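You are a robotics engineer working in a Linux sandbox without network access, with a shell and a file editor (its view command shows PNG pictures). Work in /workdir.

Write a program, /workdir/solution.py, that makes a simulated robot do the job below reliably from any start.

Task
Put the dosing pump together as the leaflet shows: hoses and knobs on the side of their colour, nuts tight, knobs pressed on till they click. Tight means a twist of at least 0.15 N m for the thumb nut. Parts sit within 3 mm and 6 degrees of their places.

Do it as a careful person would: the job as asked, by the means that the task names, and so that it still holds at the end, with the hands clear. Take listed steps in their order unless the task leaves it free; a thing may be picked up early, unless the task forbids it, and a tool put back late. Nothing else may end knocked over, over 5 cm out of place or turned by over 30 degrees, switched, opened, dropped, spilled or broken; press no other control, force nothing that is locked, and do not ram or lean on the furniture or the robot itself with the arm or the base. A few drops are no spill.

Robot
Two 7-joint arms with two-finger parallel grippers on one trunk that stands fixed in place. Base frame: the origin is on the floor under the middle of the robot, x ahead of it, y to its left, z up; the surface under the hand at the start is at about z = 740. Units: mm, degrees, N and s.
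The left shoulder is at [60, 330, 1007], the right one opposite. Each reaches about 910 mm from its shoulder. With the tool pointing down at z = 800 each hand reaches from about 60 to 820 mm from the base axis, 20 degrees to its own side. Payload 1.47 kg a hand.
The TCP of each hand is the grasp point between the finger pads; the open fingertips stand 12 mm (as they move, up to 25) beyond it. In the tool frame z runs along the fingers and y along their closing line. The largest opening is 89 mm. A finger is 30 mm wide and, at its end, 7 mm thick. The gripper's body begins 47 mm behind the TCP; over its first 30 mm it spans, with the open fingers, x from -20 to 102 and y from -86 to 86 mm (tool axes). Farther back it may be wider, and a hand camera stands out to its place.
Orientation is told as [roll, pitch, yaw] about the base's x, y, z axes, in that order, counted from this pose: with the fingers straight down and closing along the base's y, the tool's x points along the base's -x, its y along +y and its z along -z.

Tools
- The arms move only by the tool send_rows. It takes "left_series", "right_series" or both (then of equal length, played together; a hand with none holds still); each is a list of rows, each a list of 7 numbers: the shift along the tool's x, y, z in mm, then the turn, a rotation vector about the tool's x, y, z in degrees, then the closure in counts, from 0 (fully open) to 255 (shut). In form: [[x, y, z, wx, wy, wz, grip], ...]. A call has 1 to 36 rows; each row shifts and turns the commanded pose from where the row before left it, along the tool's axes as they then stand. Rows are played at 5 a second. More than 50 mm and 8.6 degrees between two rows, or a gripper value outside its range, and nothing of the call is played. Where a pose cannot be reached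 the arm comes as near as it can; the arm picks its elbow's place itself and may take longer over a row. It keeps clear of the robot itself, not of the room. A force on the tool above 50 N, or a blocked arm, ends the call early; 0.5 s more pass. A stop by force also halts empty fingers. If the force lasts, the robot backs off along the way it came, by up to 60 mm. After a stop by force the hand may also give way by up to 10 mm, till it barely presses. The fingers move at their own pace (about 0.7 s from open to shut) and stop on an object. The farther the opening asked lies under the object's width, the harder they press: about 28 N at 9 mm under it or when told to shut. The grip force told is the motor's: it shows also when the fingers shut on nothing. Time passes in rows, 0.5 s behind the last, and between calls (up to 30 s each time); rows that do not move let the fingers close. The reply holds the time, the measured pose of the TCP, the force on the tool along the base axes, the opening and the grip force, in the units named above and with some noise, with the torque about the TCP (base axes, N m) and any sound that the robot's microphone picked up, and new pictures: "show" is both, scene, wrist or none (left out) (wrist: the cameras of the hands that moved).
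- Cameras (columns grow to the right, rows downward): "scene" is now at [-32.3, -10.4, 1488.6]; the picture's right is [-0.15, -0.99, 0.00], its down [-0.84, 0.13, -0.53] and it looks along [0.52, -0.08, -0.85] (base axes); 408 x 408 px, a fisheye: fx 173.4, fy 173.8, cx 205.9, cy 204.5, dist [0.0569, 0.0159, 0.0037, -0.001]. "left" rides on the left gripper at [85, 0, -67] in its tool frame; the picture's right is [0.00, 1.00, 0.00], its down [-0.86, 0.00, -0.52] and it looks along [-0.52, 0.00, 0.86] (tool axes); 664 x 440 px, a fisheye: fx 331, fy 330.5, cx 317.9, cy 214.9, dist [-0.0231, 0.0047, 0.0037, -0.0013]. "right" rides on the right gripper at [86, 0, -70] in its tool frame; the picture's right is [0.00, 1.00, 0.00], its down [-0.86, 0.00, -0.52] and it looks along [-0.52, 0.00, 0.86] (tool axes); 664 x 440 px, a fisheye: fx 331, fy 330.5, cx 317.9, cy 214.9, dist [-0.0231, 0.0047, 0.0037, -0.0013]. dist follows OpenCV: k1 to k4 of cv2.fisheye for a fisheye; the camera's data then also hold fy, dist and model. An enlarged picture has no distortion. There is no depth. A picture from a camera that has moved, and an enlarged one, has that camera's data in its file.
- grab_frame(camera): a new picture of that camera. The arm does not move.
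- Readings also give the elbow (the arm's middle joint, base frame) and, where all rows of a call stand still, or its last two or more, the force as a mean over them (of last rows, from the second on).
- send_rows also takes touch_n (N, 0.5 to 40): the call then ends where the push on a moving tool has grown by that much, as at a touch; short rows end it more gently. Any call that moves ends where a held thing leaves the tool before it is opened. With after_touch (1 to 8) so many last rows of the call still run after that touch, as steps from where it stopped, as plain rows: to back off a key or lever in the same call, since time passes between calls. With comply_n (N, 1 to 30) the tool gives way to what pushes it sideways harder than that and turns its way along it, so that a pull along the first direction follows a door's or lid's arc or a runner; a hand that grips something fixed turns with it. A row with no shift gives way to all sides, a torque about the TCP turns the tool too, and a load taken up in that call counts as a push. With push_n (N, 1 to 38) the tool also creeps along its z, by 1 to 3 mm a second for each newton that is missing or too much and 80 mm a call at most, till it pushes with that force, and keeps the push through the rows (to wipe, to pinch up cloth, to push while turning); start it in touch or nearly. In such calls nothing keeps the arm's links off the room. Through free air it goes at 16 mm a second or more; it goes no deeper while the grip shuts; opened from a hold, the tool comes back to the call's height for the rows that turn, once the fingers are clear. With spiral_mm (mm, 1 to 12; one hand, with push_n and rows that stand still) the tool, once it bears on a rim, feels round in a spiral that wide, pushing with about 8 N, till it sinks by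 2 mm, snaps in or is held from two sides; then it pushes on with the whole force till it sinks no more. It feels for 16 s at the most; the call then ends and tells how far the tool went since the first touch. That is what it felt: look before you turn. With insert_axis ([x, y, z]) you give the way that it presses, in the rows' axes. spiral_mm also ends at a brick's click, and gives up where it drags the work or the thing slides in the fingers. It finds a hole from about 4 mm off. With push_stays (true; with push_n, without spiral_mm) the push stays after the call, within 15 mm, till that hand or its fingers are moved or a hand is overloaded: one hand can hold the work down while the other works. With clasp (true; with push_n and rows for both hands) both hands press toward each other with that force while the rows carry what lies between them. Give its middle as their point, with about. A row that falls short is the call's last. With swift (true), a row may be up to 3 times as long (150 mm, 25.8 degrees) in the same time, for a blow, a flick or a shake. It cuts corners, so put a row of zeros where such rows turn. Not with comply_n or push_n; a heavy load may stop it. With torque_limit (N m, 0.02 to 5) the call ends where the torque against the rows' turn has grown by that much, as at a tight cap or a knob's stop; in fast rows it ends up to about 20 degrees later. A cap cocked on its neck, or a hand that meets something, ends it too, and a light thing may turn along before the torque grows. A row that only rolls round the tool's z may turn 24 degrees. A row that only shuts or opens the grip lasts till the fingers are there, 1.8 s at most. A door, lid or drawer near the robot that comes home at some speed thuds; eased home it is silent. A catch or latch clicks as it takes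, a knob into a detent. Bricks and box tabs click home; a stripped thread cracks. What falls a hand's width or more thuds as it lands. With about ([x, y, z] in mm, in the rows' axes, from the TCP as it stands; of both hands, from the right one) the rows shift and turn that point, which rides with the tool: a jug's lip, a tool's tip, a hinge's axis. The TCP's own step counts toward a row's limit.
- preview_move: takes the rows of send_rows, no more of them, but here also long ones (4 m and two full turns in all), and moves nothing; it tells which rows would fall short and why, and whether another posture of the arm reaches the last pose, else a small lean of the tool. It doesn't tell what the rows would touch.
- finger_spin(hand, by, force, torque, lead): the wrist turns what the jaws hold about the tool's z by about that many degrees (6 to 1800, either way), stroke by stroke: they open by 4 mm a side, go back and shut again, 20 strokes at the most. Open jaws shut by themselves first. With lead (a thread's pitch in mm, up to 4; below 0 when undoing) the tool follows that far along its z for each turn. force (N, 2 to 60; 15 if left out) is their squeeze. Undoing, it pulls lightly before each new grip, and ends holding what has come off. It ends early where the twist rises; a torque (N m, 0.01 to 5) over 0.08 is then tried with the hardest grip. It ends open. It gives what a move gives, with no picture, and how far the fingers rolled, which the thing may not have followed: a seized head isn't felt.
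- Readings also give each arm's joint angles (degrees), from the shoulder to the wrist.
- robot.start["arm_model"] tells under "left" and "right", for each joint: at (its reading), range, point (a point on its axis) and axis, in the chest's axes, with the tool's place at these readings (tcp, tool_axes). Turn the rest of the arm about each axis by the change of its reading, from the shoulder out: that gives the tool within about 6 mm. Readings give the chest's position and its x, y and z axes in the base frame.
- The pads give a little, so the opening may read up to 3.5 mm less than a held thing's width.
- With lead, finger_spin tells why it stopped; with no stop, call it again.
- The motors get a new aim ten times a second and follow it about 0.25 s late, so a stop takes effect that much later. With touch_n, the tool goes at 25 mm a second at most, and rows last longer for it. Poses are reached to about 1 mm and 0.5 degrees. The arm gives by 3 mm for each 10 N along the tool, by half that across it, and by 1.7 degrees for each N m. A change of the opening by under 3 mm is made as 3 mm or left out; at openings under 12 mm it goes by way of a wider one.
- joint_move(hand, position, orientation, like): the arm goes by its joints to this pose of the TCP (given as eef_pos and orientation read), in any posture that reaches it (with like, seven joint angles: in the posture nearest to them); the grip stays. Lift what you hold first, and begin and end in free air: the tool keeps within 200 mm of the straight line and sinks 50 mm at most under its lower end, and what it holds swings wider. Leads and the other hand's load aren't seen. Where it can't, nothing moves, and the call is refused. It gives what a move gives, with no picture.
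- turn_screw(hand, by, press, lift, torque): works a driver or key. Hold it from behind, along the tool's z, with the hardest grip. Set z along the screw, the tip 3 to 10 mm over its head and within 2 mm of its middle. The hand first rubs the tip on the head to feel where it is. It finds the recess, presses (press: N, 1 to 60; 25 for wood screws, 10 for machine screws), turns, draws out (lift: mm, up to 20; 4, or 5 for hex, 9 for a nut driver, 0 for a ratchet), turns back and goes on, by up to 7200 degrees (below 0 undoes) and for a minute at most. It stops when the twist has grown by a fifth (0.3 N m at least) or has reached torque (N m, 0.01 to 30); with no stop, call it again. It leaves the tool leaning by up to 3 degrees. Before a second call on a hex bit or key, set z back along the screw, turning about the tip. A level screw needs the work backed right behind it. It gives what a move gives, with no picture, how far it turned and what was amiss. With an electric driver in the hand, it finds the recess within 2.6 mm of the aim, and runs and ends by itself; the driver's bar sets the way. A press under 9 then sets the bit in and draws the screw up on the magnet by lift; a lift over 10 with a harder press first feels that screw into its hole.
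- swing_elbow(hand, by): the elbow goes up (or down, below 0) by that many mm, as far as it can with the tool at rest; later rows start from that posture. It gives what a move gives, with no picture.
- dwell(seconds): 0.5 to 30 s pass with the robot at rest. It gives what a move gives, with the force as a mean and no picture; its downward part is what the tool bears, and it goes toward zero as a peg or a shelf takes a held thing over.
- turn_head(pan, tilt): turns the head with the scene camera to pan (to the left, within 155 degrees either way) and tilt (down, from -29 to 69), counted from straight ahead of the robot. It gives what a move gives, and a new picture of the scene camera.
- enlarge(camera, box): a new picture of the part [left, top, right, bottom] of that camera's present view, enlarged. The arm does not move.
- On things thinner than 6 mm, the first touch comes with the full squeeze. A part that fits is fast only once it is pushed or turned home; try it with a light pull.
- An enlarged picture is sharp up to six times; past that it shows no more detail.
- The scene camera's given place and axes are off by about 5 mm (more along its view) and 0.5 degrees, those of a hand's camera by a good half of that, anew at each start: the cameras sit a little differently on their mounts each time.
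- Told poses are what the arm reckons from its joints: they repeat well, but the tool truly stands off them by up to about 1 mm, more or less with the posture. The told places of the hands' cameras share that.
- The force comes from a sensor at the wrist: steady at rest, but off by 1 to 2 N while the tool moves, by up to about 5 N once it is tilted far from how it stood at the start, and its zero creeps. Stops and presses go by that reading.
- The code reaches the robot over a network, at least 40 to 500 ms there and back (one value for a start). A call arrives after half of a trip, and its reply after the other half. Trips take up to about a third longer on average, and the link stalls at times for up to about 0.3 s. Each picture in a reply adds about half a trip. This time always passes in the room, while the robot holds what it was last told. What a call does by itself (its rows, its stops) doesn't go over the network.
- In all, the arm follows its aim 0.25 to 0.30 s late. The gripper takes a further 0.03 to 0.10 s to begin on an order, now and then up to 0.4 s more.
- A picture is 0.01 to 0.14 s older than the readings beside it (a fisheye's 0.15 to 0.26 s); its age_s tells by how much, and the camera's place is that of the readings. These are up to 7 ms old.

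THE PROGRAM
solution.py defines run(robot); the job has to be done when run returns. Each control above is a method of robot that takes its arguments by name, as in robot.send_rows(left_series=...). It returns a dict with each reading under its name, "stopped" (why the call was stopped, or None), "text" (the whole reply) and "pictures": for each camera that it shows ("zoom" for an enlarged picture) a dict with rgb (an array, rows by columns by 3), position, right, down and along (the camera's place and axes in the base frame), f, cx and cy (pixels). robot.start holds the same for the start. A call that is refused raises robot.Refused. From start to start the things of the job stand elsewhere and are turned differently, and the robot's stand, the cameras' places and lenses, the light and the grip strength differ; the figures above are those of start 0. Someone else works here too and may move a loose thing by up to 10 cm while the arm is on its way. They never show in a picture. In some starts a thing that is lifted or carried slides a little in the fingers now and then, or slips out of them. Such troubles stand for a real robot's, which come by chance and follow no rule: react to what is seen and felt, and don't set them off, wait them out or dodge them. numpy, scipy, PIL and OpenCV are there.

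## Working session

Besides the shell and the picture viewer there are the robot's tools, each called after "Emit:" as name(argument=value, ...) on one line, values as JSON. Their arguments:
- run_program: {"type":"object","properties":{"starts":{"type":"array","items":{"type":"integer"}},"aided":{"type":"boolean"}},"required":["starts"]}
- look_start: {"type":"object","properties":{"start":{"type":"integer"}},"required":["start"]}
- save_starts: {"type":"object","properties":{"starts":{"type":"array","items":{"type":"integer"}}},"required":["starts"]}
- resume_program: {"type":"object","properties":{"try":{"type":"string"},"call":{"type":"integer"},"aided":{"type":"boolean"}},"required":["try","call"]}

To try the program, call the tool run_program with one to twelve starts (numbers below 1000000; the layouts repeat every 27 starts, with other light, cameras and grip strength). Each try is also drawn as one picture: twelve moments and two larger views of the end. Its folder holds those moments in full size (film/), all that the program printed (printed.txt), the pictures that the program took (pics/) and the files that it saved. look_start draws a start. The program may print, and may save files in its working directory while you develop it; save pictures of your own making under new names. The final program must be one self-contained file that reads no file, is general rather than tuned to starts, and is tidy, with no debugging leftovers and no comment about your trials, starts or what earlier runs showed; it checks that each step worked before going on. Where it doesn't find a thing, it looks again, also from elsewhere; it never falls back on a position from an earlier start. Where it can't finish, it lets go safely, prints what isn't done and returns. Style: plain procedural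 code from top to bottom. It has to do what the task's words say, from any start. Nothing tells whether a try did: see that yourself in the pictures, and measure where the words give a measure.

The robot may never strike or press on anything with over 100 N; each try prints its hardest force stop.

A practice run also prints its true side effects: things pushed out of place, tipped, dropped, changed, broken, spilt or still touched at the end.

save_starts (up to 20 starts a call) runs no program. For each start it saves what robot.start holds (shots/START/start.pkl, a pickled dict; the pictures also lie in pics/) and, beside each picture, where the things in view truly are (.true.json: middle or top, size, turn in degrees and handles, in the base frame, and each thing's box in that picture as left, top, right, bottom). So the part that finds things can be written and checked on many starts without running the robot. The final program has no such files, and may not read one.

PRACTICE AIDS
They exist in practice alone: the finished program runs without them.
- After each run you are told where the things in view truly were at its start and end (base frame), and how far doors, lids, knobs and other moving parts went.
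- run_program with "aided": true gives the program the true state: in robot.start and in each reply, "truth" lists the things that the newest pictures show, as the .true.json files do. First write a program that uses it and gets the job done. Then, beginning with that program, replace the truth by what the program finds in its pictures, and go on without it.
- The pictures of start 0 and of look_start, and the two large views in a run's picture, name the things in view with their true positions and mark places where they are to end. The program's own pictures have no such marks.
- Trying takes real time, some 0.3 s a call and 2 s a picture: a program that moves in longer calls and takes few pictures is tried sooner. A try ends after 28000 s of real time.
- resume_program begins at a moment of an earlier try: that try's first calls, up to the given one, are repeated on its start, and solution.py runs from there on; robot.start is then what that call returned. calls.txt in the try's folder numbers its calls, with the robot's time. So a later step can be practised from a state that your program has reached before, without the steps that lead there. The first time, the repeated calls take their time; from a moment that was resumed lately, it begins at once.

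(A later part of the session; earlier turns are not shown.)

```bash
cd /workdir; cat src/d_vision.py src/e_find.py
```

```text
# ---------------------------------------------------------------- cameras

def camera_pose(picture):
    pose = shift(*picture["position"])
    axes = np.array([picture["right"], picture["down"], picture["along"]]).T
    pose[:3, :3] = Rotation.from_matrix(axes).as_matrix()
    return pose


def project(lens, points):
    """The pixels of points given in the camera's frame."""
    x, y, z = np.moveaxis(points, -1, 0)
    if "dist" not in lens:
        z = np.maximum(z, 1.0)
        return np.stack([lens["cx"] + lens["f"] * x / z, lens["cy"] + lens["f"] * y / z], -1)
    radius = np.maximum(np.hypot(x, y), 1e-9)
    angle = np.arctan2(radius, z)
    scale = angle * np.polyval([*lens["dist"][::-1], 1], angle ** 2) / radius
    return np.stack([lens["cx"] + lens["f"] * scale * x, lens["cy"] + lens["fy"] * scale * y], -1)


def eye(view):
    return view.told @ job.mount_error[view.camera]


def enlarge(camera, frame):
    """A view of this part of the camera's picture. A camera's first view, which shows mostly the
    grey table, also sets its white balance."""
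    picture = call("enlarge", camera=camera, box=[int(edge) for edge in frame])["pictures"]["zoom"]
    rgb = picture["rgb"].astype(np.float32)
    if camera not in job.balance:
        smooth = cv2.GaussianBlur(rgb, (0, 0), 2) + 1
        job.balance[camera] = np.median(smooth[..., 1:2] / smooth, axis=(0, 1))
    view = SimpleNamespace(camera=camera, lens=picture, told=camera_pose(picture), rgb=rgb * job.balance[camera],
                           planes={}, hiders=[])
    if camera in HANDS:
        # The arm's reading of the tool strays with the posture from the place that its camera tells.
        view.tool = view.told @ inverse(job.mount[camera])
        stray = inverse(tool_pose(camera)) @ view.tool
        job.drift[camera], job.aim[camera] = job.drift[camera] @ stray, job.aim[camera] @ stray
        view.hiders = placed(finger_shape(float(reading(camera, "opening"))), view.tool)
    return view


def zoom(camera, points, margin=8.0):
    """An enlarged view that takes in the points."""
    lens = job.lens[camera]
    pose = tool_pose(camera) @ job.mount[camera] if camera in HANDS else camera_pose(lens)
    seen = apply(inverse(pose @ job.mount_error[camera]), points)
    pixels = project(lens, seen)
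    height, width = lens["rgb"].shape[:2]
    half = np.ptp(pixels, axis=0).max() / 2 + margin * lens["f"] / np.linalg.norm(seen, axis=1).min()
    half = int(np.clip(half, width / 12, height / 2))
    x, y = np.clip((pixels.min(0) + pixels.max(0)) / 2, half, [width - half, height - half]).astype(int)
    return enlarge(camera, [x - half, y - half, x + half, y + half])


def overview(hand, place, twist=0.0):
    """A wide view from high above the place."""
    take_turn(hand)
    tool = outward_pose(hand, place[:3, 3], twist) @ turn(y=21)
    jump(hand, shift(*(at_height(place, TABLE + 380) - tool @ job.mount[hand])[:3, 3]) @ tool)
    set_fingers(hand, 0 if job.held else 88)
    height, width = job.lens[hand]["rgb"].shape[:2]
    return enlarge(hand, [(width - height) / 2, 0, (width + height) / 2, height])


# ---------------------------------------------------------------- spotting things by their colours

SPOT_ANGLES = {"pump": range(0, 360, 5), "tray": range(0, 180, 3), "rotor": range(0, 180, 10),
               "hose": range(0, 360, 6), "cover": range(0, 360, 10)}


def ramp(values, low, high):
    return np.clip((values - low) / (high - low), 0, 1)


def colour_maps(view, middle, axis, z):
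    """For a grid of places at height z: how much each of them shows each colour (0 to 1)."""
    x, y = np.meshgrid(middle[0] + axis, middle[1] + axis, indexing="ij")
    seen = apply(inverse(eye(view)), np.dstack([x, y, np.full_like(x, z)]))
    pixels = project(view.lens, seen).astype(np.float32)
    cell = axis[1] - axis[0]
    smooth = cv2.GaussianBlur(view.rgb, (0, 0), 0.35 * cell * view.lens["f"] / max(np.median(seen[..., 2]), 50))
    beyond = np.median(smooth[::8, ::8], axis=(0, 1)).tolist()
    red, green, blue = cv2.split(np.log(cv2.remap(smooth, pixels, None, cv2.INTER_LINEAR, borderValue=beyond) + 4))
    redness, blueness, light = red - green, blue - green, (red + green + blue) / 3
    light -= cv2.medianBlur((light * 44).astype(np.uint8), 2 * int(45 / cell) + 1) / 44
    maps = {"red": ramp(redness, 0.45, 0.8), "yellow": ramp(-blueness, 0.45, 0.75), "blue": ramp(blueness, 0.15, 0.4),
            "grey": 1 - ramp(np.hypot(redness, blueness), 0.12, 0.25)}
    maps["brown"] = ramp(redness - blueness, 0.15, 0.3) * (1 - maps["yellow"]) * (1 - maps["red"])
    maps["beige"] = maps["brown"] * ramp(light, 0.15, 0.4)
    maps["white"] = maps["grey"] * ramp(light, 0.15, 0.45)
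    maps["black"] = maps["grey"] * ramp(-light, 0.1, 0.35)
    return maps


def spot(view, kind, colour, around, radius):
    """The best places for a thing within `radius` of a pose and at its height: [(score, pose)]."""
    cell = 3.0 if kind in ("pump", "tray") else 1.5
    looks, angles = marks(kind, colour), SPOT_ANGLES.get(kind, [0])
    size = int(max(np.linalg.norm(points[:, :2], axis=1).max() for _, _, points in looks) / cell) + 1
    axis = np.arange(-int(radius / cell) - size, int(radius / cell) + size + 1) * cell
    maps = {z: colour_maps(view, around[:2, 3], axis, around[2, 3] + z) for z in {look[2][0, 2] for look in looks}}
    scores = np.zeros((len(angles), len(axis), len(axis)), np.float32)
    for score, angle in zip(scores, angles):
        for hue, weight, points in looks:
            kernel = np.zeros((2 * size + 1, 2 * size + 1), np.float32)
            cells = np.round(apply(turn(z=angle), points)[:, :2] / cell).astype(int) + size
            np.add.at(kernel, tuple(cells.T), weight / len(points))
            score += cv2.filter2D(maps[points[0, 2]][hue].astype(np.float32), -1, kernel)
    best, found = scores.max(0), []
    best[np.hypot(axis[:, None], axis) > radius] = 0
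    while best.max() > 0.35 and len(found) < 8:
        i, j = np.unravel_index(best.argmax(), best.shape)
        pose = shift(*around[:3, 3]) @ shift(axis[i], axis[j]) @ turn(z=angles[scores[:, i, j].argmax()])
        found.append((float(best[i, j]), pose))
        best[np.hypot(axis[:, None] - axis[i], axis - axis[j]) < 0.8 * size * cell] = 0
    return found


# ---------------------------------------------------------------- fitting outlines

def colour_plane(view, colour):
    """A picture in which things of this colour are bright."""
    if colour not in view.planes:
        red, green, blue = cv2.split(cv2.GaussianBlur(view.rgb, (0, 0), 1.0))
        grey = (red + green + blue) / 3
        view.planes[colour] = {
            "blue": blue - red, "yellow": red - blue, "red": red - 2 * green, "steel": blue - 0.6 * red,
            "white": blue, "dark": -grey, "edge": grey, "clear": blue - red, "beige": green - 0.7 * blue,
            "black": -grey - 2 * np.abs(red - blue)}[colour]
    return view.planes[colour]


def outline(view, shape, pose, gap=5.0):
    """Points on the visible outline: in the shape's frame, with their outward normals in the picture."""
    to_camera = inverse(eye(view))
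    hulls = []
    for corners, colour, layer in placed(shape, to_camera @ pose) + placed(view.hiders, to_camera):
        if corners[:, 2].min() < 5:
            continue
        pixels = project(view.lens, corners)
        order = cv2.convexHull(pixels.astype(np.float32), returnPoints=False)[:, 0]
        sides = np.roll(pixels[order], -1, 0) - pixels[order]
        lengths = np.linalg.norm(sides, axis=1) + 1e-9
        normals = sides[:, ::-1] * [1, -1] / lengths[:, None]
        hulls.append((corners[order], pixels[order], lengths, normals, colour, layer))
    size = np.array(view.rgb.shape[1::-1])
    found = []
    for index, (corners, pixels, lengths, normals, colour, layer) in enumerate(hulls):
        if colour is None:
            continue
        ends = np.r_[0, np.cumsum(lengths)]
        along = np.arange(gap / 2, ends[-1], gap)
        side = np.searchsorted(ends, along, "right") - 1
        share = ((along - ends[side]) / lengths[side])[:, None]
        points = corners[side] * (1 - share) + np.roll(corners, -1, 0)[side] * share
        outside = project(view.lens, points) + 3 * normals[side]
        keep = np.all((outside > 10) & (outside < size - 10), axis=1)
        for other, (_, rim, _, facing, _, its_layer) in enumerate(hulls):
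            if other != index and its_layer >= layer and keep.any():
                keep &= (outside @ facing.T - (rim * facing).sum(1)).max(1) > (0.5 if its_layer < 9 else 4)
        if keep.any():
            found.append((apply(inverse(to_camera @ pose), points[keep]), normals[side][keep], colour))
    return found


def edge_offsets(view, colour, pixels, normals, span):
    """How far along each normal the strongest edge of the colour lies (NaN where there is none)."""
    steps = np.arange(-span - 1, span + 1.01, 0.5)
    places = pixels[:, None] + steps[:, None] * normals[:, None]
    profile = map_coordinates(colour_plane(view, colour), [places[..., 1], places[..., 0]], order=1, mode="nearest")
    slope = -2 * gaussian_filter1d(profile, 1.5, axis=1, order=1, mode="nearest")
    if colour == "edge":
        slope = np.abs(slope)
    best = slope[:, 1:-1].argmax(1) + 1
    before, peak, after = (slope[np.arange(len(best)), best + i] for i in (-1, 0, 1))
    offsets = steps[best] + np.clip((before - after) / np.minimum(before - 2 * peak + after, -1e-6), -2, 2) / 4
    return np.where((peak > 1.0) & (np.abs(offsets) < span), offsets, np.nan)


def match_edges(view, shape, pose, reach):
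    """Outline points, their normals, and the pixels of the edges found within `reach` mm of them."""
    to_camera = inverse(eye(view)) @ pose
    matches = [(np.zeros((0, 3)), np.zeros((0, 2)), np.zeros((0, 2)))]
    for points, normals, colour in outline(view, shape, pose):
        seen = apply(to_camera, points)
        pixels = project(view.lens, seen)
        span = max(3.0, round(max(reach, 0.6) * view.lens["f"] / seen[:, 2].mean()))
        matches.append((points, normals, pixels + edge_offsets(view, colour, pixels, normals, span)[:, None] * normals))
    return [np.concatenate(column) for column in zip(*matches)]


def misses(view, matches, pose):
    points, normals, edges = matches
    pixels = project(view.lens, apply(inverse(eye(view)) @ pose, points))
    return ((pixels - edges) * normals).sum(1)


def robust_solve(errors, values, spread, softness):
    """Gauss-Newton with a Cauchy loss; `spread` is how far each value may be expected from zero."""
    free = np.flatnonzero(spread)
    for _ in range(4):
        now = errors(values)
        valid = np.isfinite(now)
        slopes = np.array([errors(values + 1e-3 * np.eye(len(values))[i]) - now for i in free]).T[valid] / 1e-3
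        weighted = slopes.T / (1 + (now[valid] / softness) ** 2)
        prior = 1 / spread[free] ** 2
        values[free] -= np.linalg.solve(weighted @ slopes + np.diag(prior), weighted @ now[valid] + prior * values[free])
    return values


def fit(view, shape, guess, spread, reach=3.0, frame=np.eye(4), heights=(0,)):
    """The pose near `guess` at which the shape's outline lies on the picture's edges, and the share
    of the outline that does. `spread` (mm, degrees) is along the axes of `guess @ frame`. The search
    begins at each of the heights; a later one has to do clearly better than the first."""
    def pose_at(values):
        return guess @ frame @ nudge(values[:6]) @ inverse(frame)

    scale = view.lens["f"] / np.linalg.norm(guess[:3, 3] - view.told[:3, 3])
    best, to_beat = (guess, 0.0), 0.0
    for height in heights:
        # The seventh value lets blur and light make the thing look a little larger or smaller.
        values = np.array([0.0, 0, height, 0, 0, 0, 0])
        for part in (1, 0.6, 0.3, 0.15, 0):
            matches = match_edges(view, shape, pose_at(values), reach * part)
            noise = 0.1 * scale * np.sqrt(len(matches[0]) / 30 + 1)
            values = robust_solve(lambda v: (misses(view, matches, pose_at(v)) + v[6] * scale) / noise,
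                                  values, np.array([*spread, 0.12]), (0.6 + 4 * part) / noise)
        hits = np.abs(misses(view, matches, pose_at(values))) < max(1.2, 0.35 * scale)
        share = float(hits.sum() / max(len(hits), 30))
        if share > to_beat:
            best, to_beat = (pose_at(values), share), share + 0.15 * (height == heights[0])
    return best
# ---------------------------------------------------------------- finding and measuring

def nearer_hand(place):
    return min(HANDS, key=lambda hand: np.linalg.norm(job.shoulder[hand] - place[:3, 3]))


def covers(shape, pose, place, margin=0.0):
    """Whether the shape, seen from above, takes in the place."""
    rim = cv2.convexHull(corners_of(shape, pose)[:, :2].astype(np.float32))
    return cv2.pointPolygonTest(rim, place[:2, 3].tolist(), True) > -margin


def floor_at(place):
    if covers(PUMP_BODY, job.pump, place):
        return DECK
    return TRAY if any(covers(TRAY_BODY, tray, place) for tray in job.trays) else TABLE


def find_pump():
    """Looks for the pump with the head."""
    for pan, y in ((0, 0), (25, 250), (-25, -250)):
        job.lens["scene"] = call("turn_head", pan=pan, tilt=45)["pictures"]["scene"]
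        view = zoom("scene", box(400, 900, y - 190, y + 190, TABLE, DECK))
        for score, pose in spot(view, "pump", None, shift(620, y, DECK), 330)[:1]:
            if score > 0.7:
                job.pump = pose
                return
    raise Trouble("the pump was not found")


def spot_pump(hand, radius):
    """Looks for the pump from above, near where it was."""
    for twist in (0, 50, -50):
        view = overview(hand, job.pump, twist)
        for score, pose in spot(view, "pump", None, at_height(job.pump, DECK), radius)[:1]:
            pose, share = fit(view, pump_with_parts(), pose, [6, 6, 2, 0.3, 0.3, 3], 6)
            note("spot pump", score, share, pose[:3, 3].round(1))
            if score > 0.45 and share > 0.4:
                job.pump = at_height(level(pose), DECK)
                return
    raise Trouble("the pump was lost from sight")


def calibrate(hand):
    """Finds how the hand's camera really sits, from views of the pump with the hand turned."""
    middle = within_reach(hand, outward_pose(hand, [*job.pump[:2, 3], LOOK_Z]))[:3, 3]
    inward = (job.shoulder[hand] - middle) * [1, 1, 0]
    tools, pumps = [], []
    for back, twist in ((0, -120), (0, 0), (0, 120), (60, 40), (40, -60), (40, 80)):
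        jump(hand, outward_pose(hand, middle + back * inward / np.linalg.norm(inward), twist))
        call("dwell", seconds=0.5)
        view = zoom(hand, corners_of(PUMP, job.pump))
        pump, _ = fit(view, PUMP, job.pump, [5, 5, 5, 0.3, 0.3, 2], 8)
        pump, share = fit(view, PUMP, pump, [5, 5, 5, 1, 1, 2], 1)
        if share > 0.5:
            tools.append(view.tool)
            pumps.append(pump)
        if len(tools) == 4:
            break
    if len(tools) < 3:
        raise Trouble(f"the {hand} camera does not show the pump clearly")

    def errors(values):
        offs = [inverse(job.pump @ nudge(values[6:])) @ tool @ nudge(values[:6]) @ inverse(tool) @ pump
                for tool, pump in zip(tools, pumps)]
        return np.concatenate([np.r_[off[:3, 3] / 0.15, rotvec(off) / 0.1] for off in offs])

    values = np.zeros(12)
    for softness in (100, 3):
        values = robust_solve(errors, values, np.array([3, 3, 3, 0.3, 0.3, 0.3, 20, 20, 0.3, 0.1, 0.1, 5]), softness)
    note("calib", hand, np.round(values, 2), np.abs(errors(values)).max())
    job.mount_error[hand] = inverse(job.mount[hand]) @ nudge(values[:6]) @ job.mount[hand] @ job.mount_error[hand]
    job.pump = level(job.pump @ nudge(values[6:] * [1, 1, 0, 0, 0, 1]))


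def find_tray(hand):
    """Finds the tray on the hand's side of the pump; gives a view of it."""
    expected = shift(job.pump[0, 3] + 25, job.pump[1, 3] + (290 if hand == "left" else -290), TRAY)
    for x, twist in ((0, 0), (-80, 40), (80, -40)):
        view = overview(hand, shift(x) @ expected, twist)
        for score, pose in spot(view, "tray", None, expected, 170)[:1]:
            if score > 0.6:
                job.trays.append(pose)
                return view
    raise Trouble(f"the {hand} tray was not found")


def recognise(parts, views, anywhere):
    """Gives the parts that have no place the likeliest one in the views, [(view, its middle)]."""
    for part in parts:
        known = [(other.shape, other.pose) for other in job.loose if other.pose is not None]
        known += [(other.shape, job.pump @ other.seat) for other in job.fitted]
        sides = [tray[1, 3] for tray in job.trays]
        found = []
        for (view, middle), z in product(views, (TRAY, DECK) if anywhere else (TRAY,)):
            for score, pose in spot(view, part.kind, part.colour, at_height(middle, z), 170):
                floor = floor_at(pose)
                if abs(floor - z) <= (TRAY - TABLE) * anywhere and min(sides) - 130 < pose[1, 3] < max(sides) + 130:
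                    doubt = sum(0.3 for kind, place in job.doubted if kind == part.kind and apart(place, pose) < 8)
                    if score > 0.65 and not any(covers(shape, place, pose, 2) for shape, place in known):
                        found.append((score - doubt, at_height(pose, floor)))
        if found:
            part.pose = max(found, key=lambda entry: entry[0])[1]
            part.home = part.home if part.pose[2, 3] == DECK else part.pose
            note("found", part.kind, part.colour, part.pose[:3, 3].round(), round(heading(part.pose[:3, 0])), [round(f[0], 2) for f in found])


def search(near=None):
    """Looks for the parts whose place is not known: near a place first, then all round the work."""
    places = [*job.trays, job.pump, *(shift(-200) @ place for place in (job.pump, *job.trays))]
    if near is not None:
        places = [near] + sorted(places, key=lambda place: apart(place, near))
    for twist, place in product((0, 60), places):
        missing = [part for part in job.loose if part.pose is None]
        if not missing:
            return
        recognise(missing, [(overview(nearer_hand(place), place, twist), place)], anywhere=True)
    if any(part.pose is None for part in job.loose):
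        raise Trouble("not found: " + ", ".join(part.kind for part in job.loose if part.pose is None))


def survey():
    """Finds the pump, the trays and the parts, and calibrates the hands' cameras."""
    for hand in HANDS:
        park(hand)
    find_pump()
    views = []
    for hand in HANDS:
        spot_pump(hand, 60)
        calibrate(hand)
        views.append((find_tray(hand), job.trays[-1]))
    for kind, colours in STOCK:
        for colour in colours:
            shape = part_shape(kind, colour)
            job.loose.append(SimpleNamespace(kind=kind, colour=colour, shape=shape, tops=tops(shape), pose=None, home=None, seat=None))
    recognise(job.loose, views, anywhere=False)
    search()


def pump_with_parts():
    """The pump's shape, with what its parts hide of it."""
    hiders = [placed(as_hider(part.shape, 3 if part.kind == "nut" else 2), part.seat) for part in job.fitted]
    return sum(hiders, PUMP)


def sight_pump(hand, seat, hiders=()):
    """Measures the pump, most exactly at the seat; tells whether it stands about where it did."""
    view = zoom(hand, corners_of(PUMP, job.pump))
    view.hiders += hiders
    pivot = seat @ shift(z=20)
    pump = at_height(job.pump, DECK)
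    for reach in (2.5, 6, 2.5):
        pump, share = fit(view, pump_with_parts(), pump, [reach, reach, 0.7, 0.15, 0.15, reach / 2], reach, pivot)
        note("pump", np.round((inverse(job.pump @ seat) @ pump @ seat)[:3, 3], 2), np.round(rotvec(inverse(job.pump) @ pump), 2), share)
        if share > 0.55:
            job.pump = level(pump @ pivot) @ inverse(pivot)
            return True
    return False


def sight_loose(hand, part, reach):
    """Measures a loose part; tells whether it stands within about `reach` of where it did."""
    view = zoom(hand, corners_of(part.shape, part.pose), 8 + reach)
    spin = 0 if part.kind in ROUND else 4
    perched = 2.0 * (floor_at(part.pose) == DECK)
    pose, share = fit(view, part.shape, part.pose, [reach, reach, perched, perched, perched, spin], reach)
    note("loose", part.kind, reach, np.round((inverse(part.pose) @ pose)[:3, 3], 2), np.round(rotvec(inverse(part.pose) @ pose)[2], 1), share)
    if share > 0.42:
        part.pose = pose
    return share > 0.42


def sight_held():
    """Measures how the held part sits in the fingers; tells whether it was seen there."""
    held, shape = job.held, job.held.part.shape
    view = zoom(held.hand, corners_of(shape, tool_pose(held.hand) @ held.pose))
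    view.hiders += placed(STUDS, job.pump)
    pads = level(inverse(held.pose) @ shift(z=18))
    pose, share = fit(view, opaque(shape), view.tool @ held.pose, [0.5, 0.5, 3, 0, 0.7, 0], 1.5, pads, (0, -3, -6, -9, 3))
    if held.part.kind == "cover":
        pose, _ = fit(view, shape, pose, [0.2, 0.2, 0.2, 0, 0.5, 3], 2.5, pads)
    note("held", held.part.kind, np.round((inverse(view.tool @ held.pose @ pads) @ pose @ pads)[:3, 3], 1), np.round(rotvec(inverse(view.tool @ held.pose @ pads) @ pose @ pads), 1)[1:], share)
    if share > 0.4:
        held.pose = inverse(view.tool) @ pose
    return share > 0.4


def sight_seated(hand, part, seat, height):
    """Where a part that should stand `height` over its seat stands, in the seat's frame; None if it is not there."""
    goal = job.pump @ seat
    view = zoom(hand, corners_of(part.shape, raised(goal, height)), 12)
    view.hiders += placed(STUDS, job.pump)
    if part.kind == "hose":
        view.hiders += placed([(box(-34.4, 34.4, -8.4, 8.4, 0, 5.7), None, 0)], goal)
    spread = [0.4, 0.4, 1.5, 0, 0, 2 if part.kind in ("rotor", "hose") else 0]
    pose, share = fit(view, crisp(part.shape), raised(goal, height), spread, 1.5, heights=(0, 4, 8))
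    note("seated", part.kind, height, np.round((inverse(goal) @ pose)[:3, 3], 1), np.round(rotvec(inverse(goal) @ pose), 1)[2], share)
    return inverse(goal) @ pose if share > 0.3 else None
```

```bash
cd /workdir; cat src/f_plan.py src/g_steps.py; cat dev/hooks.py
```

```text
# ---------------------------------------------------------------- choosing a grip

def grips(kind):
    """The ways to hold a part: (cost, the tool's pose in the part's frame, the width between the pads)."""
    spec = KINDS[kind]
    for aside, tilt, angle in product(spec.asides, spec.tilts, spec.headings):
        by_ends = kind == "hose" and angle % 180 == 90
        width, tip = (65, 12) if by_ends else (spec.width, spec.tip)
        cost = tilt / 4 + 3 * by_ends + 3 * (aside != spec.asides[0]) + 2 * (kind == "roller" and angle == 180)
        lean = turn(y=tilt) @ shift(z=finger_length(width)) @ FINGERS_DOWN
        # A roller is held off centre on the side away from the rotor's hub, whichever way the hand faces.
        stand = shift(aside) @ turn(z=angle) if kind == "roller" else turn(z=angle) @ shift(aside)
        yield cost, raised(stand @ lean, tip + 14 * np.sin(np.radians(tilt))), width


def obstacles(but=None):
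    """Points on the pump, the trays and the loose parts."""
    points = [apply(job.pump, PUMP_TOPS)] + [apply(tray, rectangle(128, 118, 9)) for tray in job.trays]
    if but is not None and floor_at(but.pose) == DECK:
        points = [apply(job.pump @ part.seat, part.tops) for part in job.fitted if not covers(part.shape, job.pump @ part.seat, but.pose)]
    points += [apply(part.pose, part.tops) for part in job.loose if part is not but]
    return np.vstack(points + [np.zeros((1, 3))])


def clearance(tool, opening, points):
    """The least gap between the points and the space that the hand sweeps on its way in."""
    x, y, z = apply(inverse(tool), points).T
    tip = finger_length(opening)
    gaps = [np.maximum.reduce([x0 - x, x - x1, np.abs(y) - half, z - depth]) for x0, x1, half, depth in (
        (-15, 15, opening / 2 + 9, tip), (-15, 15, opening / 2 + 26, tip - 24), (-20, 20, opening / 2 + 45, tip - 45),
        (-40, 105, 60, -47))]
    return float(np.min(gaps))


def strain(hand, tool):
    """How awkward a pose is for the arm."""
    stretch, twist = arm_figures(hand, tool)
    return (twist / 100) ** 2 + max(stretch - 600, 0) / 15


def ways(part, goal):
    """The ways to take the part and to hold it at the goal."""
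    spec, points = KINDS[part.kind], obstacles(part)
    points = points[np.linalg.norm(points[:, :2] - part.pose[:2, 3], axis=1) < 160]
    for hand, (cost, grip, width) in product(HANDS, grips(part.kind)):
        over = raised(goal, spec.entry + HOVER) @ grip
        if not reaches(hand, over):
            continue
        for spin in spec.spins:
            tool = part.pose @ turn(z=spin) @ grip
            if not reaches(hand, raised(tool, SECOND_LOOK)):
                continue
            for slack in (14, 6):
                gap = clearance(tool, width + slack, points) if len(points) else 9
                if gap > 0.5:
                    total = cost + strain(hand, over) + strain(hand, tool) + max(5 - gap, 0) + (14 - slack) / 2
                    yield SimpleNamespace(cost=total, hand=hand, grip=grip, spin=spin, width=width, opening=width + slack)


def best_way(part, goal, among=None):
    return min(islice(ways(part, goal), among), key=lambda way: way.cost, default=None)


def empty_seats(kind):
    """The seats that still want a part of this kind: [(the side's colour, pose in the pump's frame)]."""
    if kind == "roller":
        seats = [(colour, HEAD[colour] @ turn(z=angle) @ shift(-14, 0, 3)) for colour in SIDE for angle in (0, 180)]
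    else:
        base = {"hose": SOCKET, "knob": KNOB_SHAFT}.get(kind, HEAD)
        seats = [(colour, raised(base[colour], 42 if kind == "nut" else 0)) for colour in SIDE]
    taken = [part.seat for part in job.fitted if part.kind == kind]
    return [(colour, seat) for colour, seat in seats if all(apart(seat, other) > 5 for other in taken)]


def moves(kind, pump, among=None):
    """Which loose part of this kind goes to which seat, and how: the way is None where no hand can do it."""
    parts, seats = [part for part in job.loose if part.kind == kind], empty_seats(kind)
    table = np.empty((len(parts), len(seats)), object)
    for (i, part), (j, (colour, seat)) in product(enumerate(parts), enumerate(seats)):
        suits = part.colour in (None, colour)
        way = best_way(part, pump @ seat, among) if suits else None
        cost = way.cost if way else 1e3 if suits else 1e6
        table[i, j] = SimpleNamespace(part=part, side=colour, seat=seat, way=way, cost=cost)
    return table[linear_sum_assignment([[move.cost for move in row] for row in table])].tolist()


def best_draw():
    """The shortest shift of the pump that brings its seats within reach, clear of the trays."""
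    rims = np.vstack([apply(tray, rectangle(130, 120, 0)) for tray in job.trays])
    best = (np.inf, np.eye(4))
    for length, angle in [(0, 0), *product(range(15, 121, 15), (180, 160, 200, 140, 220))]:
        draw = turn(z=angle) @ shift(length) @ turn(z=-angle)
        if length >= best[0]:
            break
        path = [apply(inverse(shift(*draw[:3, 3] * share) @ job.pump), rims) for share in (0.5, 1.0, 1 + 6 / max(length, 1))]
        if length == 0 or np.abs(np.vstack(path)[:, :2] / [121, 86]).max(1).min() > 1:
            stuck = sum(move.way is None for kind in KINDS for move in moves(kind, draw @ job.pump, 1))
            best = min(best, (length + DETOUR * stuck, draw), key=lambda entry: entry[0])
    return best[1]


# ---------------------------------------------------------------- handling

def approach(hand, tool):
    """Takes the tool through free air to above the pose."""
    take_turn(hand)
    jump(hand, at_height(tool, TRAVEL_Z))


def draw_pump(draw):
    """Slides the pump over the table, holding it by the frame of a hose socket."""
    options = [(hand, SOCKET[colour] @ turn(z=angle) @ shift(z=2 + finger_length(17)) @ FINGERS_DOWN)
               for hand, colour, angle in product(HANDS, SIDE, (0, 180))]
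    options = [(hand, grip) for hand, grip in options if reaches(hand, raised(job.pump @ grip, SECOND_LOOK))]
    if not options:
        raise Trouble("the pump is out of reach")
    hand, grip = min(options, key=lambda option: strain(option[0], job.pump @ option[1]))
    approach(hand, job.pump @ grip)
    set_fingers(hand, 27)
    if sight_pump(hand, level(grip @ FINGERS_DOWN)):
        line(hand, within_reach(hand, at_height(job.pump @ grip, LOOK_Z)))
        line(hand, raised(job.pump @ grip, SECOND_LOOK), step=15, settle=2)
        if sight_pump(hand, level(grip @ FINGERS_DOWN)) and line(hand, job.pump @ grip, step=3, touch_n=6):
            set_fingers(hand, 0)
            if abs(reading(hand, "opening") - 17) < 3:
                start = tool_pose(hand)
                line(hand, shift(*draw[:3, 3] * (1 + 6 / apart(draw, np.eye(4)))) @ job.aim[hand], step=4, touch_n=25)
                job.pump = shift(*(tool_pose(hand) - start)[:2, 3]) @ job.pump
                line(hand, tool_pose(hand))
            let_go(hand, 27)
    spot_pump(hand, 120)
    note("drawn", draw[:3, 3].round(), job.pump[:3, 3].round(), round(heading(job.pump[:3, 0])))


def lose(part, near):
    """Gives up the belief in where a part is."""
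    note("LOST", part.kind, near[:3, 3].round())
    job.held, part.pose = None, None
    raise Lost(near)


def holding():
    return reading(job.held.hand, "opening") > job.held.width - 4


def check_hold():
    if not holding():
        lose(job.held.part, tool_pose(job.held.hand))


def pick(part, way):
    """Takes the part, looking at it from high above and again just before the grip."""
    hand = way.hand
    part.pose = part.pose @ turn(z=way.spin)
    approach(hand, part.pose @ way.grip)
    set_fingers(hand, way.opening)
    if not sight_loose(hand, part, 5):
        job.doubted.append((part.kind, part.pose))
        lose(part, part.pose)
    line(hand, within_reach(hand, at_height(part.pose @ way.grip, LOOK_Z)))
    line(hand, within_reach(hand, raised(part.pose @ way.grip, SECOND_LOOK)), step=20, settle=3)
    if not sight_loose(hand, part, 1.5):
        lose(part, part.pose)
    take_bearings(hand)
    line(hand, part.pose @ way.grip, step=3, touch_n=5, settle=1)
    miss = (inverse(tool_pose(hand)) @ part.pose @ way.grip)[:3, 3]
    if np.linalg.norm(miss) > 3:
        note("blocked", miss.round(1))
        lose(part, part.pose)
    set_fingers(hand, 0)
    note("grip", reading(hand, "opening"), reading(hand, "gripper_force"), reading(hand, "wrist_force"), miss.round(1))
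    job.held = SimpleNamespace(hand=hand, part=part, width=way.width, pose=shift(miss[0], 0, miss[2]) @ inverse(way.grip))
    if abs(reading(hand, "opening") - way.width) > 2.5 or not sight_held():
        let_go(hand, max(way.opening, reading(hand, "opening") + 6))
        lose(part, part.pose)
    line(hand, within_reach(hand, raised(job.aim[hand], SECOND_LOOK + (25 if floor_at(part.pose) == DECK else 0))), step=12)
    check_hold()


def carry(goal, height):
    """Carries the held part to that height over the goal."""
    hand = job.held.hand
    tool = raised(goal, height) @ inverse(job.held.pose)
    rise(hand)
    check_hold()
    jump(hand, at_height(tool, TRAVEL_Z))
    check_hold()
    line(hand, within_reach(hand, tool), step=15, settle=1)


def offset(goal):
    """Where the held part is, in the goal's frame."""
    return (inverse(goal) @ tool_pose(job.held.hand) @ job.held.pose)[:3, 3]


def let_go(hand, opening):
    set_fingers(hand, opening)
    job.held = None
    line(hand, within_reach(hand, raised(job.aim[hand], 25)), step=10)
    take_bearings(hand)


def put_down(place):
    """Sets the held part down on a tray or on the table."""
    held = job.held
    carry(place, 35)
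    check_hold()
    line(held.hand, raised(place, -6) @ inverse(held.pose), step=2, touch_n=4)
    note("put down", offset(place).round(1))
    let_go(held.hand, held.width + 6)
    held.part.pose = held.part.home = place


def set_aside(move):
    """Makes a move possible that no hand can do: sets its part down in front of the pump, turned as
    needed, or else the part next to it."""
    points = obstacles()
    places = [shift(x, y, TABLE) for x, y in product((420, 360, 300), (0, 130, -130))]
    places = [place for place in places if np.linalg.norm(points[:, :2] - place[:2, 3], axis=1).min() > 85]
    others = sorted((part for part in job.loose if part is not move.part), key=lambda part: apart(part.pose, move.part.pose))
    for part in [move.part] + [other for other in others[:2] if apart(other.pose, move.part.pose) < 110]:
        options = []
        for place in (place @ turn(z=angle) for place, angle in product(places[:2], range(0, 360, 60))):
            way = best_way(part, place, 60)
            onward = best_way(SimpleNamespace(kind=part.kind, pose=place), job.pump @ move.seat, 60) if part is move.part else way
            if way and onward:
                options.append((way.cost + onward.cost, way, place))
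        if options:
            _, way, place = min(options, key=lambda option: option[0])
            note("== aside", part.kind, way.hand, place[:3, 3].round())
            pick(part, way)
            put_down(place)
            return
    raise Trouble(f"no hand can bring a {move.part.kind} to its seat")


def insert(seat):
    """Lowers the held part onto its seat, feeling for the way in; tells whether it went in or slipped out there."""
    held = job.held
    hand, spec = held.hand, KINDS[held.part.kind]
    for _ in range(3):
        carry(job.pump @ seat, spec.entry + HOVER)
        if not holding():
            return True
        sight_held()
        if not sight_pump(hand, seat, placed(as_hider(held.part.shape, 9), tool_pose(hand) @ held.pose)):
            spot_pump(hand, 120)
            continue
        goal = job.pump @ seat
        home_in(hand, raised(goal, spec.entry + 4) @ inverse(held.pose), step=5)
        note("lined", offset(goal).round(2))
        line(hand, raised(goal, spec.rest - 6) @ inverse(held.pose), step=2, touch_n=5)
        note("down", offset(goal).round(2), reading(hand, "wrist_force"))
        for _ in range(2):
            x, y, z = offset(goal)
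            if holding() and z > spec.rest + 2 and np.hypot(x, y) < 3:
                send(hand, [[0] * 6] * 5, push_n=9, spiral_mm=3, insert_axis=(-held.pose[:3, 2]).tolist())
                take_bearings(hand)
                note("spiral", offset(goal).round(2), reading(hand, "wrist_force"))
        x, y, z = offset(goal)
        if not holding() or z < spec.rest + 2.5 and np.hypot(x, y) < 5:
            line(hand, tool_pose(hand))
            return True
        line(hand, raised(job.aim[hand], spec.entry + HOVER - z), step=6)
    return False


def look_at_seat(hand, part, seat, height):
    """Backs off and measures the pump, and the part that should stand `height` over its seat."""
    line(hand, within_reach(hand, at_height(job.aim[hand], LOOK_Z)), step=15)
    set_fingers(hand, 70)
    stand = inverse(job.pump) @ job.aim[hand]
    for _ in range(2):
        if sight_pump(hand, seat, placed(as_hider(part.shape, 9), raised(job.pump @ seat, height))):
            break
        spot_pump(hand, 120)
        approach(hand, job.pump @ stand)
        line(hand, within_reach(hand, job.pump @ stand), settle=2)
    return sight_seated(hand, part, seat, height)


def over_seat(hand, seat, height, tips):
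    """The tool, turned as it is now, with this point of it at that height over the seat."""
    return shift(*raised(job.pump @ seat, height)[:3, 3] - apply(job.aim[hand], tips)) @ job.aim[hand]


def tighten(hand, part, seat, height):
    """Screws down the nut that stands `height` over its seat; tells whether it is tight and down."""
    for attempt in range(3):
        set_fingers(hand, 36)
        tool = over_seat(hand, seat, height, [0, 0, finger_length(24)])
        home_in(hand, raised(tool, 18), step=10)
        twist = ""
        if line(hand, tool, step=4, touch_n=6):
            if attempt and height > 1.5:
                call("finger_spin", hand=hand, by=-180, force=30, lead=-1.0)
            for _ in range(6):
                twist = call("finger_spin", hand=hand, by=1800, force=15, torque=NUT_TORQUE, lead=1.0)["stopped"] or ""
                note("spun", (tool_pose(hand) - tool)[:3, 3].round(1), reading(hand, "wrist_force"))
                if twist:
                    break
            job.aim[hand] = tool_pose(hand)
        let_go(hand, 38)
        pose = look_at_seat(hand, part, seat, 0)
        if pose is None:
            lose(part, job.pump @ seat)
        height = max(pose[2, 3], 0)
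        if height < 1.5 and "rose to the torque" in twist:
            return True
    return False


def press_home(hand, seat):
    """Presses on the knob with the shut fingers; tells whether it clicked."""
    set_fingers(hand, 0)
    leans = job.aim[hand][2, 2] > -np.cos(np.radians(5))
    tool = over_seat(hand, seat, 18, [-9 if leans else 0, 0, finger_length(0)])
    line(hand, raised(tool, 12), step=10)
    for force in (26, 32, 38):
        line(hand, raised(tool, -30), step=2, touch_n=force)
        note("pressed", (tool_pose(hand) - tool)[:3, 3].round(1), reading(hand, "wrist_force"))
        line(hand, raised(tool, 12), step=8)
        if any("snap" in sound or "click" in sound for sound in job.heard):
            return True
    return False


def install(move):
    """Takes a part to its seat and makes it fast there."""
    part, seat, hand, spec = move.part, move.seat, move.way.hand, KINDS[move.part.kind]
    note("== install", part.kind, move.side, hand, part.pose[:3, 3].round(), move.way.spin, np.round(rotvec(move.way.grip @ FINGERS_DOWN)), move.way.opening, move.cost)
    pick(part, move.way)
    job.heard.clear()
    if not insert(seat):
        put_down(part.home)
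        return
    let_go(hand, move.way.width + 8)
    pose = look_at_seat(hand, part, seat, spec.rest)
    if pose is None:
        lose(part, job.pump @ seat)
    part.pose = job.pump @ seat @ pose
    if pose[2, 3] > spec.rest + (4 if part.kind == "roller" else 2.3):
        return
    if part.kind == "nut" and not tighten(hand, part, seat, spec.rest):
        raise Trouble("a nut did not get tight")
    if part.kind == "knob" and not press_home(hand, seat):
        raise Trouble("a knob did not click")
    part.seat = seat
    job.loose = [other for other in job.loose if other is not part]
    job.fitted.append(part)


def install_all(kind):
    """Fits the parts of one kind, trying again where one was lost or would not go in."""
    for _ in range(len(empty_seats(kind)) + 10):
        if not empty_seats(kind):
            return
        move = min(moves(kind, job.pump), key=lambda move: move.cost + (10 if move.way and job.parked[move.way.hand] else 0))
        try:
            if move.way:
                install(move)
            else:
                set_aside(move)
        except Lost as lost:
            search(lost.args[0])
    if empty_seats(kind):
        raise Trouble(f"a {kind} would not go to its seat")


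# ---------------------------------------------------------------- the job

def begin(robot):
    start = robot.start
    job.robot, job.reply, job.lens = robot, start, dict(start["pictures"])
    chest = np.array(start["chest position"]), np.array(start["chest axes"])
    job.shoulder = {hand: chest[0] + np.array(start["arm_model"][hand]["point"][0]) @ chest[1] for hand in HANDS}
    job.drift = {hand: np.eye(4) for hand in HANDS}
    job.aim = {hand: tool_pose(hand) for hand in HANDS}
    job.mount = {hand: inverse(tool_pose(hand)) @ camera_pose(job.lens[hand]) for hand in HANDS}
    job.mount_error = {camera: np.eye(4) for camera in job.lens}
    job.closure, job.parked, job.balance = dict.fromkeys(HANDS, 0), dict.fromkeys(HANDS, False), {}
    job.held = None
    job.trays, job.loose, job.fitted, job.doubted, job.heard = [], [], [], [], []


def run(robot):
    begin(robot)
    try:
        survey()
        for _ in range(3):
            draw = best_draw()
            if draw[:3, 3].any():
                draw_pump(draw)
        for kind in KINDS:
            install_all(kind)
        print("The pump is put together.")
    except (Trouble, robot.Refused) as trouble:
        print(f"Stopped: {trouble}. Not fitted:", ", ".join(kind for kind in KINDS for _ in empty_seats(kind)))
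    try:
        if job.held:
            put_down(job.held.part.home)
    except Lost:
        print("A part slipped out of the fingers.")
    for hand in HANDS:
        park(hand)


# ---- dev hooks
import pickle, os, sys, traceback
def note(*a):
    with open('log.txt','a') as f: print(f"[{job.reply['clock']:.0f}|{_calls[0]}]",*[(round(float(x),2) if isinstance(x,(float,np.floating)) else x) for x in a],file=f)
np.set_printoptions(suppress=True,linewidth=200)
_calls=[0]; _last={}
def _dump(o):
    with open('views.pkl','ab') as f: pickle.dump(o,f)
_enlarge=enlarge
def enlarge(camera,frame):
    v=_enlarge(camera,frame); v.id=_calls[0]
    jpg=cv2.imencode('.jpg',v.lens['rgb'][...,::-1],[cv2.IMWRITE_JPEG_QUALITY,97,cv2.IMWRITE_JPEG_SAMPLING_FACTOR,cv2.IMWRITE_JPEG_SAMPLING_FACTOR_444])[1].tobytes()
    _dump(dict(t='view',id=v.id,camera=camera,lens={k:x for k,x in v.lens.items() if k!='rgb'},jpg=jpg,balance=job.balance[camera],err=job.mount_error[camera],
               tool=getattr(v,'tool',None),clock=job.reply['clock'],truth=_last.get('truth'),pump=getattr(job,'pump',None),
               opening=float(reading(camera,'opening')) if camera in HANDS else 0,
               held=(job.held.part.kind,job.held.part.colour,job.held.pose) if job.held else None,
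               fitted=[(p.kind,p.colour,p.seat) for p in job.fitted],loose=[(p.kind,p.colour,p.pose) for p in job.loose]))
    return v
_fit=fit
def fit(view,shape,guess,spread,reach=3.0,frame=np.eye(4),heights=(0,)):
    pose,share=_fit(view,shape,guess,spread,reach,frame,heights)
    fr=sys._getframe(1)
    while fr.f_code.co_name.startswith('<'): fr=fr.f_back
    p=fr.f_locals.get('part') or getattr(fr.f_locals.get('held'),'part',None)
    _dump(dict(t='fit',id=view.id,by=fr.f_code.co_name,kind=p.kind if p else 'pump',colour=p.colour if p else None,shape=shape,hiders=view.hiders,guess=guess,spread=spread,reach=reach,frame=frame,heights=heights,pose=pose,share=share))
    return pose,share
def extra():
    std=('clock','left_','right_','chest','head pan','right joints','left joints')
    return [l for l in job.reply['text'].split('\n') if not l.startswith(std)]
_call=call
def call(tool,**a):
    _calls[0]+=1
    try: r=_call(tool,**a)
    except job.robot.Refused as e: note('   REFUSED',tool,e); raise
    _last['truth']=r.get('truth')
    if 'left_eef_pos' in r and tool not in('enlarge','grab_frame'):
        e=[l[:150] for l in extra() if 'picture' not in l and '.png' not in l]
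        e=[l for l in e if 'changed by as much as was asked' not in l]
        if e: note('   >',tool,e)
    return r
```

```bash
cd /workdir; cat dev/rp.py dev/r5.py; head -30 runs/017_start94/log.txt; ls runs/017_start94
```

```text
import sys; sys.path.insert(0,'/workdir/dev')
import glob,pickle,time
for f in sorted(glob.glob('/workdir/src/[a-y]_*.py')): exec(compile(open(f).read(),f,'exec'))
np.set_printoptions(suppress=True,linewidth=200)
def note(*a): pass
job.mount_error={}
def load(run):
    V={};F=[]
    with open(run+'/views.pkl','rb') as f:
        while True:
            try: o=pickle.load(f)
            except EOFError: break
            o['run']=run
            if o['t']=='view': V[o['id']]=o
            else: o['v']=V[o['id']]; F.append(o)
    return V,F
def mkview(o,hiders=None):
    rgb=cv2.imdecode(np.frombuffer(o['jpg'],np.uint8),1)[...,::-1]
    lens=dict(o['lens'],rgb=rgb); job.mount_error[o['camera']]=o['err']
    v=SimpleNamespace(camera=o['camera'],lens=lens,told=camera_pose(lens),rgb=rgb.astype(np.float32)*o['balance'],planes={},tool=o['tool'],hiders=[])
    v.hiders=list(hiders) if hiders is not None else (placed(finger_shape(o['opening']),o['tool']) if o['tool'] is not None else [])
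    return v
def draw(v,shape,pose,text='',size=460,crop=None):
    im=np.clip(255*(v.rgb/np.percentile(v.rgb,98))**.7*.9,0,255).astype(np.uint8).copy()
    if shape is not None:
        for pts,n,c in outline(v,shape,pose):
            for p in project(v.lens,apply(inverse(eye(v))@pose,pts)): cv2.circle(im,tuple((p*16).astype(int)),14,(0,255,0),-1,cv2.LINE_AA,4)
    if crop: im=im[crop[1]:crop[3],crop[0]:crop[2]]
    im=cv2.resize(im,(size,size),interpolation=cv2.INTER_AREA)
    cv2.putText(im,text,(5,size-8),0,.5,(255,255,0),1,cv2.LINE_AA)
    return im
def sheet(ims,cols=4,out='/workdir/v.png'):
    while len(ims)%cols: ims.append(np.zeros_like(ims[0]))
    cv2.imwrite(out,np.vstack([np.hstack(ims[i:i+cols]) for i in range(0,len(ims),cols)])[...,::-1])
def six(T): return np.r_[T[:3,3],rotvec(T)].round(2)
def show(f,size=460): return draw(mkview(f['v'],f['hiders']),f['shape'],f['pose'],f"{f['run'][-7:]} #{f['id']} {f['by'][6:]} {f['share']:.2f}",size)
exec(open('/workdir/dev/rp.py').read())
ims=[]
for spec in sys.argv[2:]:
    run,ids=spec.split(':'); V,F=load('runs/'+run)
    for i in ids.split(','):
        plain=i.endswith('p'); i=int(i.rstrip('p'))
        fs=[f for f in F if f['id']==i]
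        if plain or not fs: ims.append(draw(mkview(V[i]),None,None,f'{run[-7:]} #{i}',int(sys.argv[1])))
        else: ims.append(show(max(fs,key=lambda f:f['share']),int(sys.argv[1])))
sheet(ims,min(len(ims),1920//int(sys.argv[1])))
[14|7] spot pump 0.83 0.9 [561.6 -54.8 794.2]
[33|19] calib left [-0.66  1.94  1.99  0.1  -0.17  0.05  0.93  0.81  0.02  0.09  0.02  0.03] 1.34
[42|27] spot pump 0.79 0.87 [564.2 -57.5 788.7]
[60|39] calib right [-0.05 -1.86 -3.88  0.07 -0.07  0.24  3.53 -0.01 -0.04 -0.03  0.03 -0.14] 0.87
[64|43] found cover None [629. 302. 744.] -90 [1.3, 1.3]
[64|43] found cover None [ 626. -387.  744.] -100 [1.3]
[64|43] found hose yellow [605. 187. 744.] -90 [1.01]
[64|43] found hose blue [ 614. -269.  744.] -96 [1.01]
[64|43] found rotor None [ 526. -246.  744.] 80 [0.95, 0.96]
[64|43] found rotor None [515. 172. 744.] 90 [0.95]
[64|43] found knob yellow [532. 334. 744.] 0 [1.0]
[64|43] found knob blue [ 526. -414.  744.] 0 [1.0]
[64|43] found nut None [ 499. -359.  744.] 0 [0.99, 1.0]
[64|43] found nut None [500. 284. 744.] 0 [0.99]
[64|43] found roller None [494. 235. 744.] 0 [1.0, 1.0, 1.0, 1.0]
[64|43] found roller None [544. 235. 744.] 0 [1.0, 1.0, 1.0]
[64|43] found roller None [ 497. -311.  744.] 0 [1.0, 1.0]
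[64|43] found roller None [ 547. -315.  744.] 0 [1.0]
[64|43] == install rotor blue right [515. 172. 744.] 180 [0. 0. 0.] 32 0.47
[74|46] loose rotor 5 [1.85 0.15 0.  ] -0.2 0.96
[78|49] loose rotor 1.5 [-0.1   0.16  0.  ] 0.1 0.97
[82|51] grip 17.9 27.7 [-0.2  0.3  0.1] [ 0.1 -0.1 -0.5]
[82|52] held rotor [-0.2  0.2 -0.4] [0.2 0. ] 0.94
[89|57] held rotor [0. 0. 0.] [-0.1 -0. ] 0.7
[89|58] pump [-0.25 -0.07  0.07] [ 0.21  0.09 -0.08] 0.75
[92|60] lined [ 0.09  0.64 56.01]
[98|61] down [-0.54  0.28 -0.29] [0.  0.  0.5]
[104|67] pump [ 0.27 -0.12 -0.08] [0.15 0.1  0.01] 0.76
[104|68] seated rotor 0 [-0.2  0.8 -0.7] -0.0 0.82
[104|68] == install rotor yellow right [ 526. -246.  744.] 180 [0. 0. 0.] 32 0.62
calls.txt
film
film.png
log.txt
pics
printed.txt
solution.py
views.pkl
```

```bash
cd /workdir; python dev/r5.py 460 017_start94:421,421p,424,427; grep -n "knob" runs/017_start94/log.txt | head -20
```

```text
11:[64|43] found knob yellow [532. 334. 744.] 0 [1.0]
12:[64|43] found knob blue [ 526. -414.  744.] 0 [1.0]
169:[811|385] == install knob blue right [ 526. -414.  744.] 140 [ 0.  0. 40.] 36 0.02
170:[818|389] loose knob 5 [ 0.1  -2.35  0.  ] 0.0 0.81
171:[821|392] loose knob 1.5 [-0.12  0.15  0.  ] 0.0 0.86
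173:[825|395] held knob [ 0.   0.1 -0. ] [ 0. -0.] 0.72
174:[833|400] held knob [-0.3  0.  -0.5] [ 0.1 -0. ] 0.49
181:[846|412] seated knob 0.5 [-0.2  0.3  0.8] 0.0 0.8
184:[855|416] == install knob yellow left [532. 334. 744.] 180 [0. 0. 0.] 36 0.03
185:[862|421] loose knob 5 [-4.33 -2.    0.  ] 0.0 0.3
186:[862|421] LOST knob [532. 334. 744.]
187:[865|424] found knob yellow [532. 334. 744.] 0 [0.7]
188:[865|424] == install knob yellow left [532. 334. 744.] 180 [0. 0. 0.] 36 0.03
189:[868|427] loose knob 5 [-3.8  -3.04  0.  ] 0.0 0.28
190:[868|427] LOST knob [532. 334. 744.]
191:[872|430] found knob yellow [530. 335. 744.] 0 [0.4]
192:[872|430] == install knob yellow left [530. 335. 744.] 180 [0. 0. 0.] 36 0.03
193:[875|433] loose knob 5 [-5.   -1.41  0.  ] 0.0 0.3
194:[875|433] LOST knob [530. 335. 744.]
195:[878|436] found knob yellow [532. 334. 744.] 0 [0.1]
```

View /workdir/v.png

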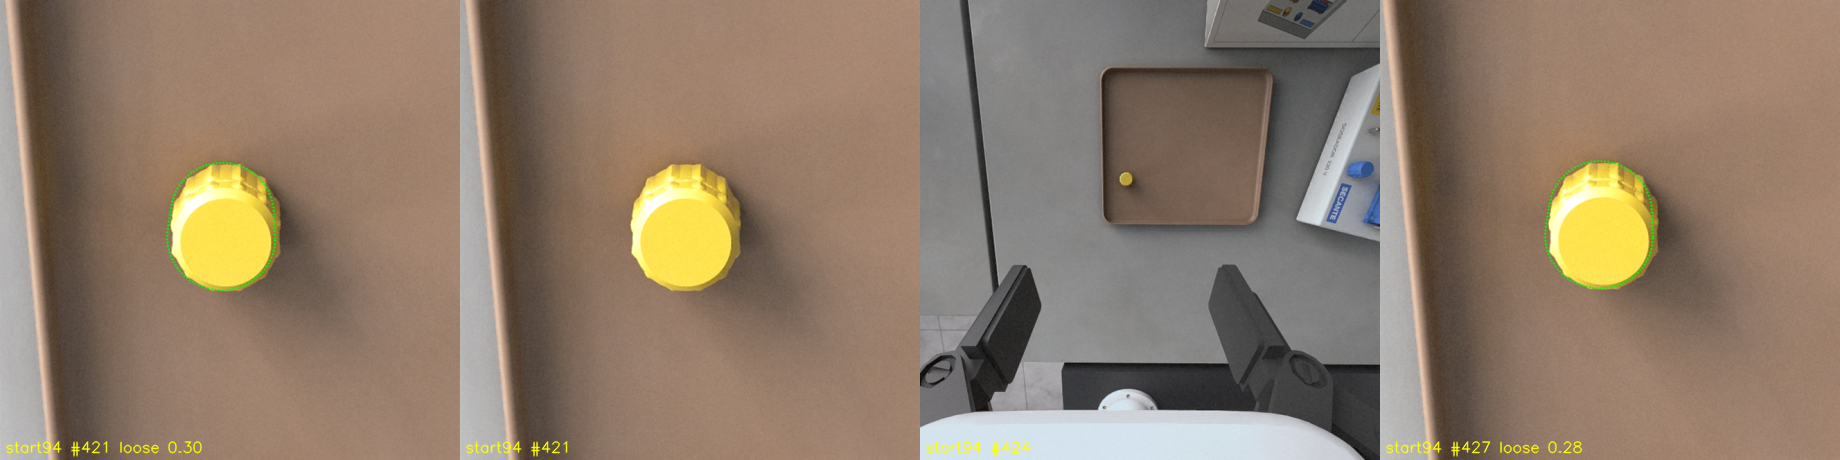

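```bash
cd /workdir; ls -la runs/*/views.pkl | awk '{print $5/1e6, $9}' | tail -30; cat dev/r3.py; cat dev/r11.py; df -h /workdir | tail -1
```

```text
4.99271 runs/014_start54/views.pkl
4.1752 runs/014_start66/views.pkl
5.78562 runs/014_start69/views.pkl
4.5475 runs/014_start79/views.pkl
28.2387 runs/015_start55/views.pkl
23.0027 runs/015_start56/views.pkl
20.4821 runs/015_start57/views.pkl
24.774 runs/015_start61/views.pkl
18.5173 runs/015_start62/views.pkl
19.5265 runs/015_start66/views.pkl
20.0963 runs/015_start69/views.pkl
20.5648 runs/015_start79/views.pkl
9.46914 runs/016_start79/views.pkl
21.4028 runs/017_start81/views.pkl
20.9727 runs/017_start85/views.pkl
20.5083 runs/017_start86/views.pkl
19.4716 runs/017_start87/views.pkl
24.0551 runs/017_start90/views.pkl
19.5574 runs/017_start91/views.pkl
21.1331 runs/017_start92/views.pkl
23.8831 runs/017_start94/views.pkl
exec(open('/workdir/dev/rp.py').read())
by=sys.argv[1]; kinds=sys.argv[2].split(','); runs=sys.argv[3:]
ims=[]
for run in runs:
    V,F=load(run)
    best={}
    for f in F:
        if f['by']==by and f['kind'] in kinds:
            if f['id'] not in best or f['share']>best[f['id']]['share']: best[f['id']]=f
    ims+=[show(f,640) for f in best.values()]
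sheet(ims[:6],3)
exec(open('/workdir/dev/rp.py').read())
for run in sorted(glob.glob('runs/015_start*')):
    V,F=load(run); ids=set()
    for f in F:
        o=f['v']
        if f['id'] in ids or f['by']!='sight_seated' or f['kind']!='hose': continue
        ids.add(f['id']); sh=part_shape('hose',f['colour']); v=mkview(o); v.hiders+=placed([(box(-34.4, 34.4, -8.4, 8.4, 0, 5.7), None, 0)], f['guess'])
        sh=[(c,None if k=='beige' else k,l) for c,k,l in sh]
        p,s=fit(v,sh,f['guess'],[.4,.4,1.5,0,0,2],1.5,heights=(0,4,8)); print(run[-2:],f['id'],six(inverse(f['guess'])@p),round(s,2),len(match_edges(v,sh,p,1)[0]))
/dev/vda        252G  4.0G   78G   5% /
```

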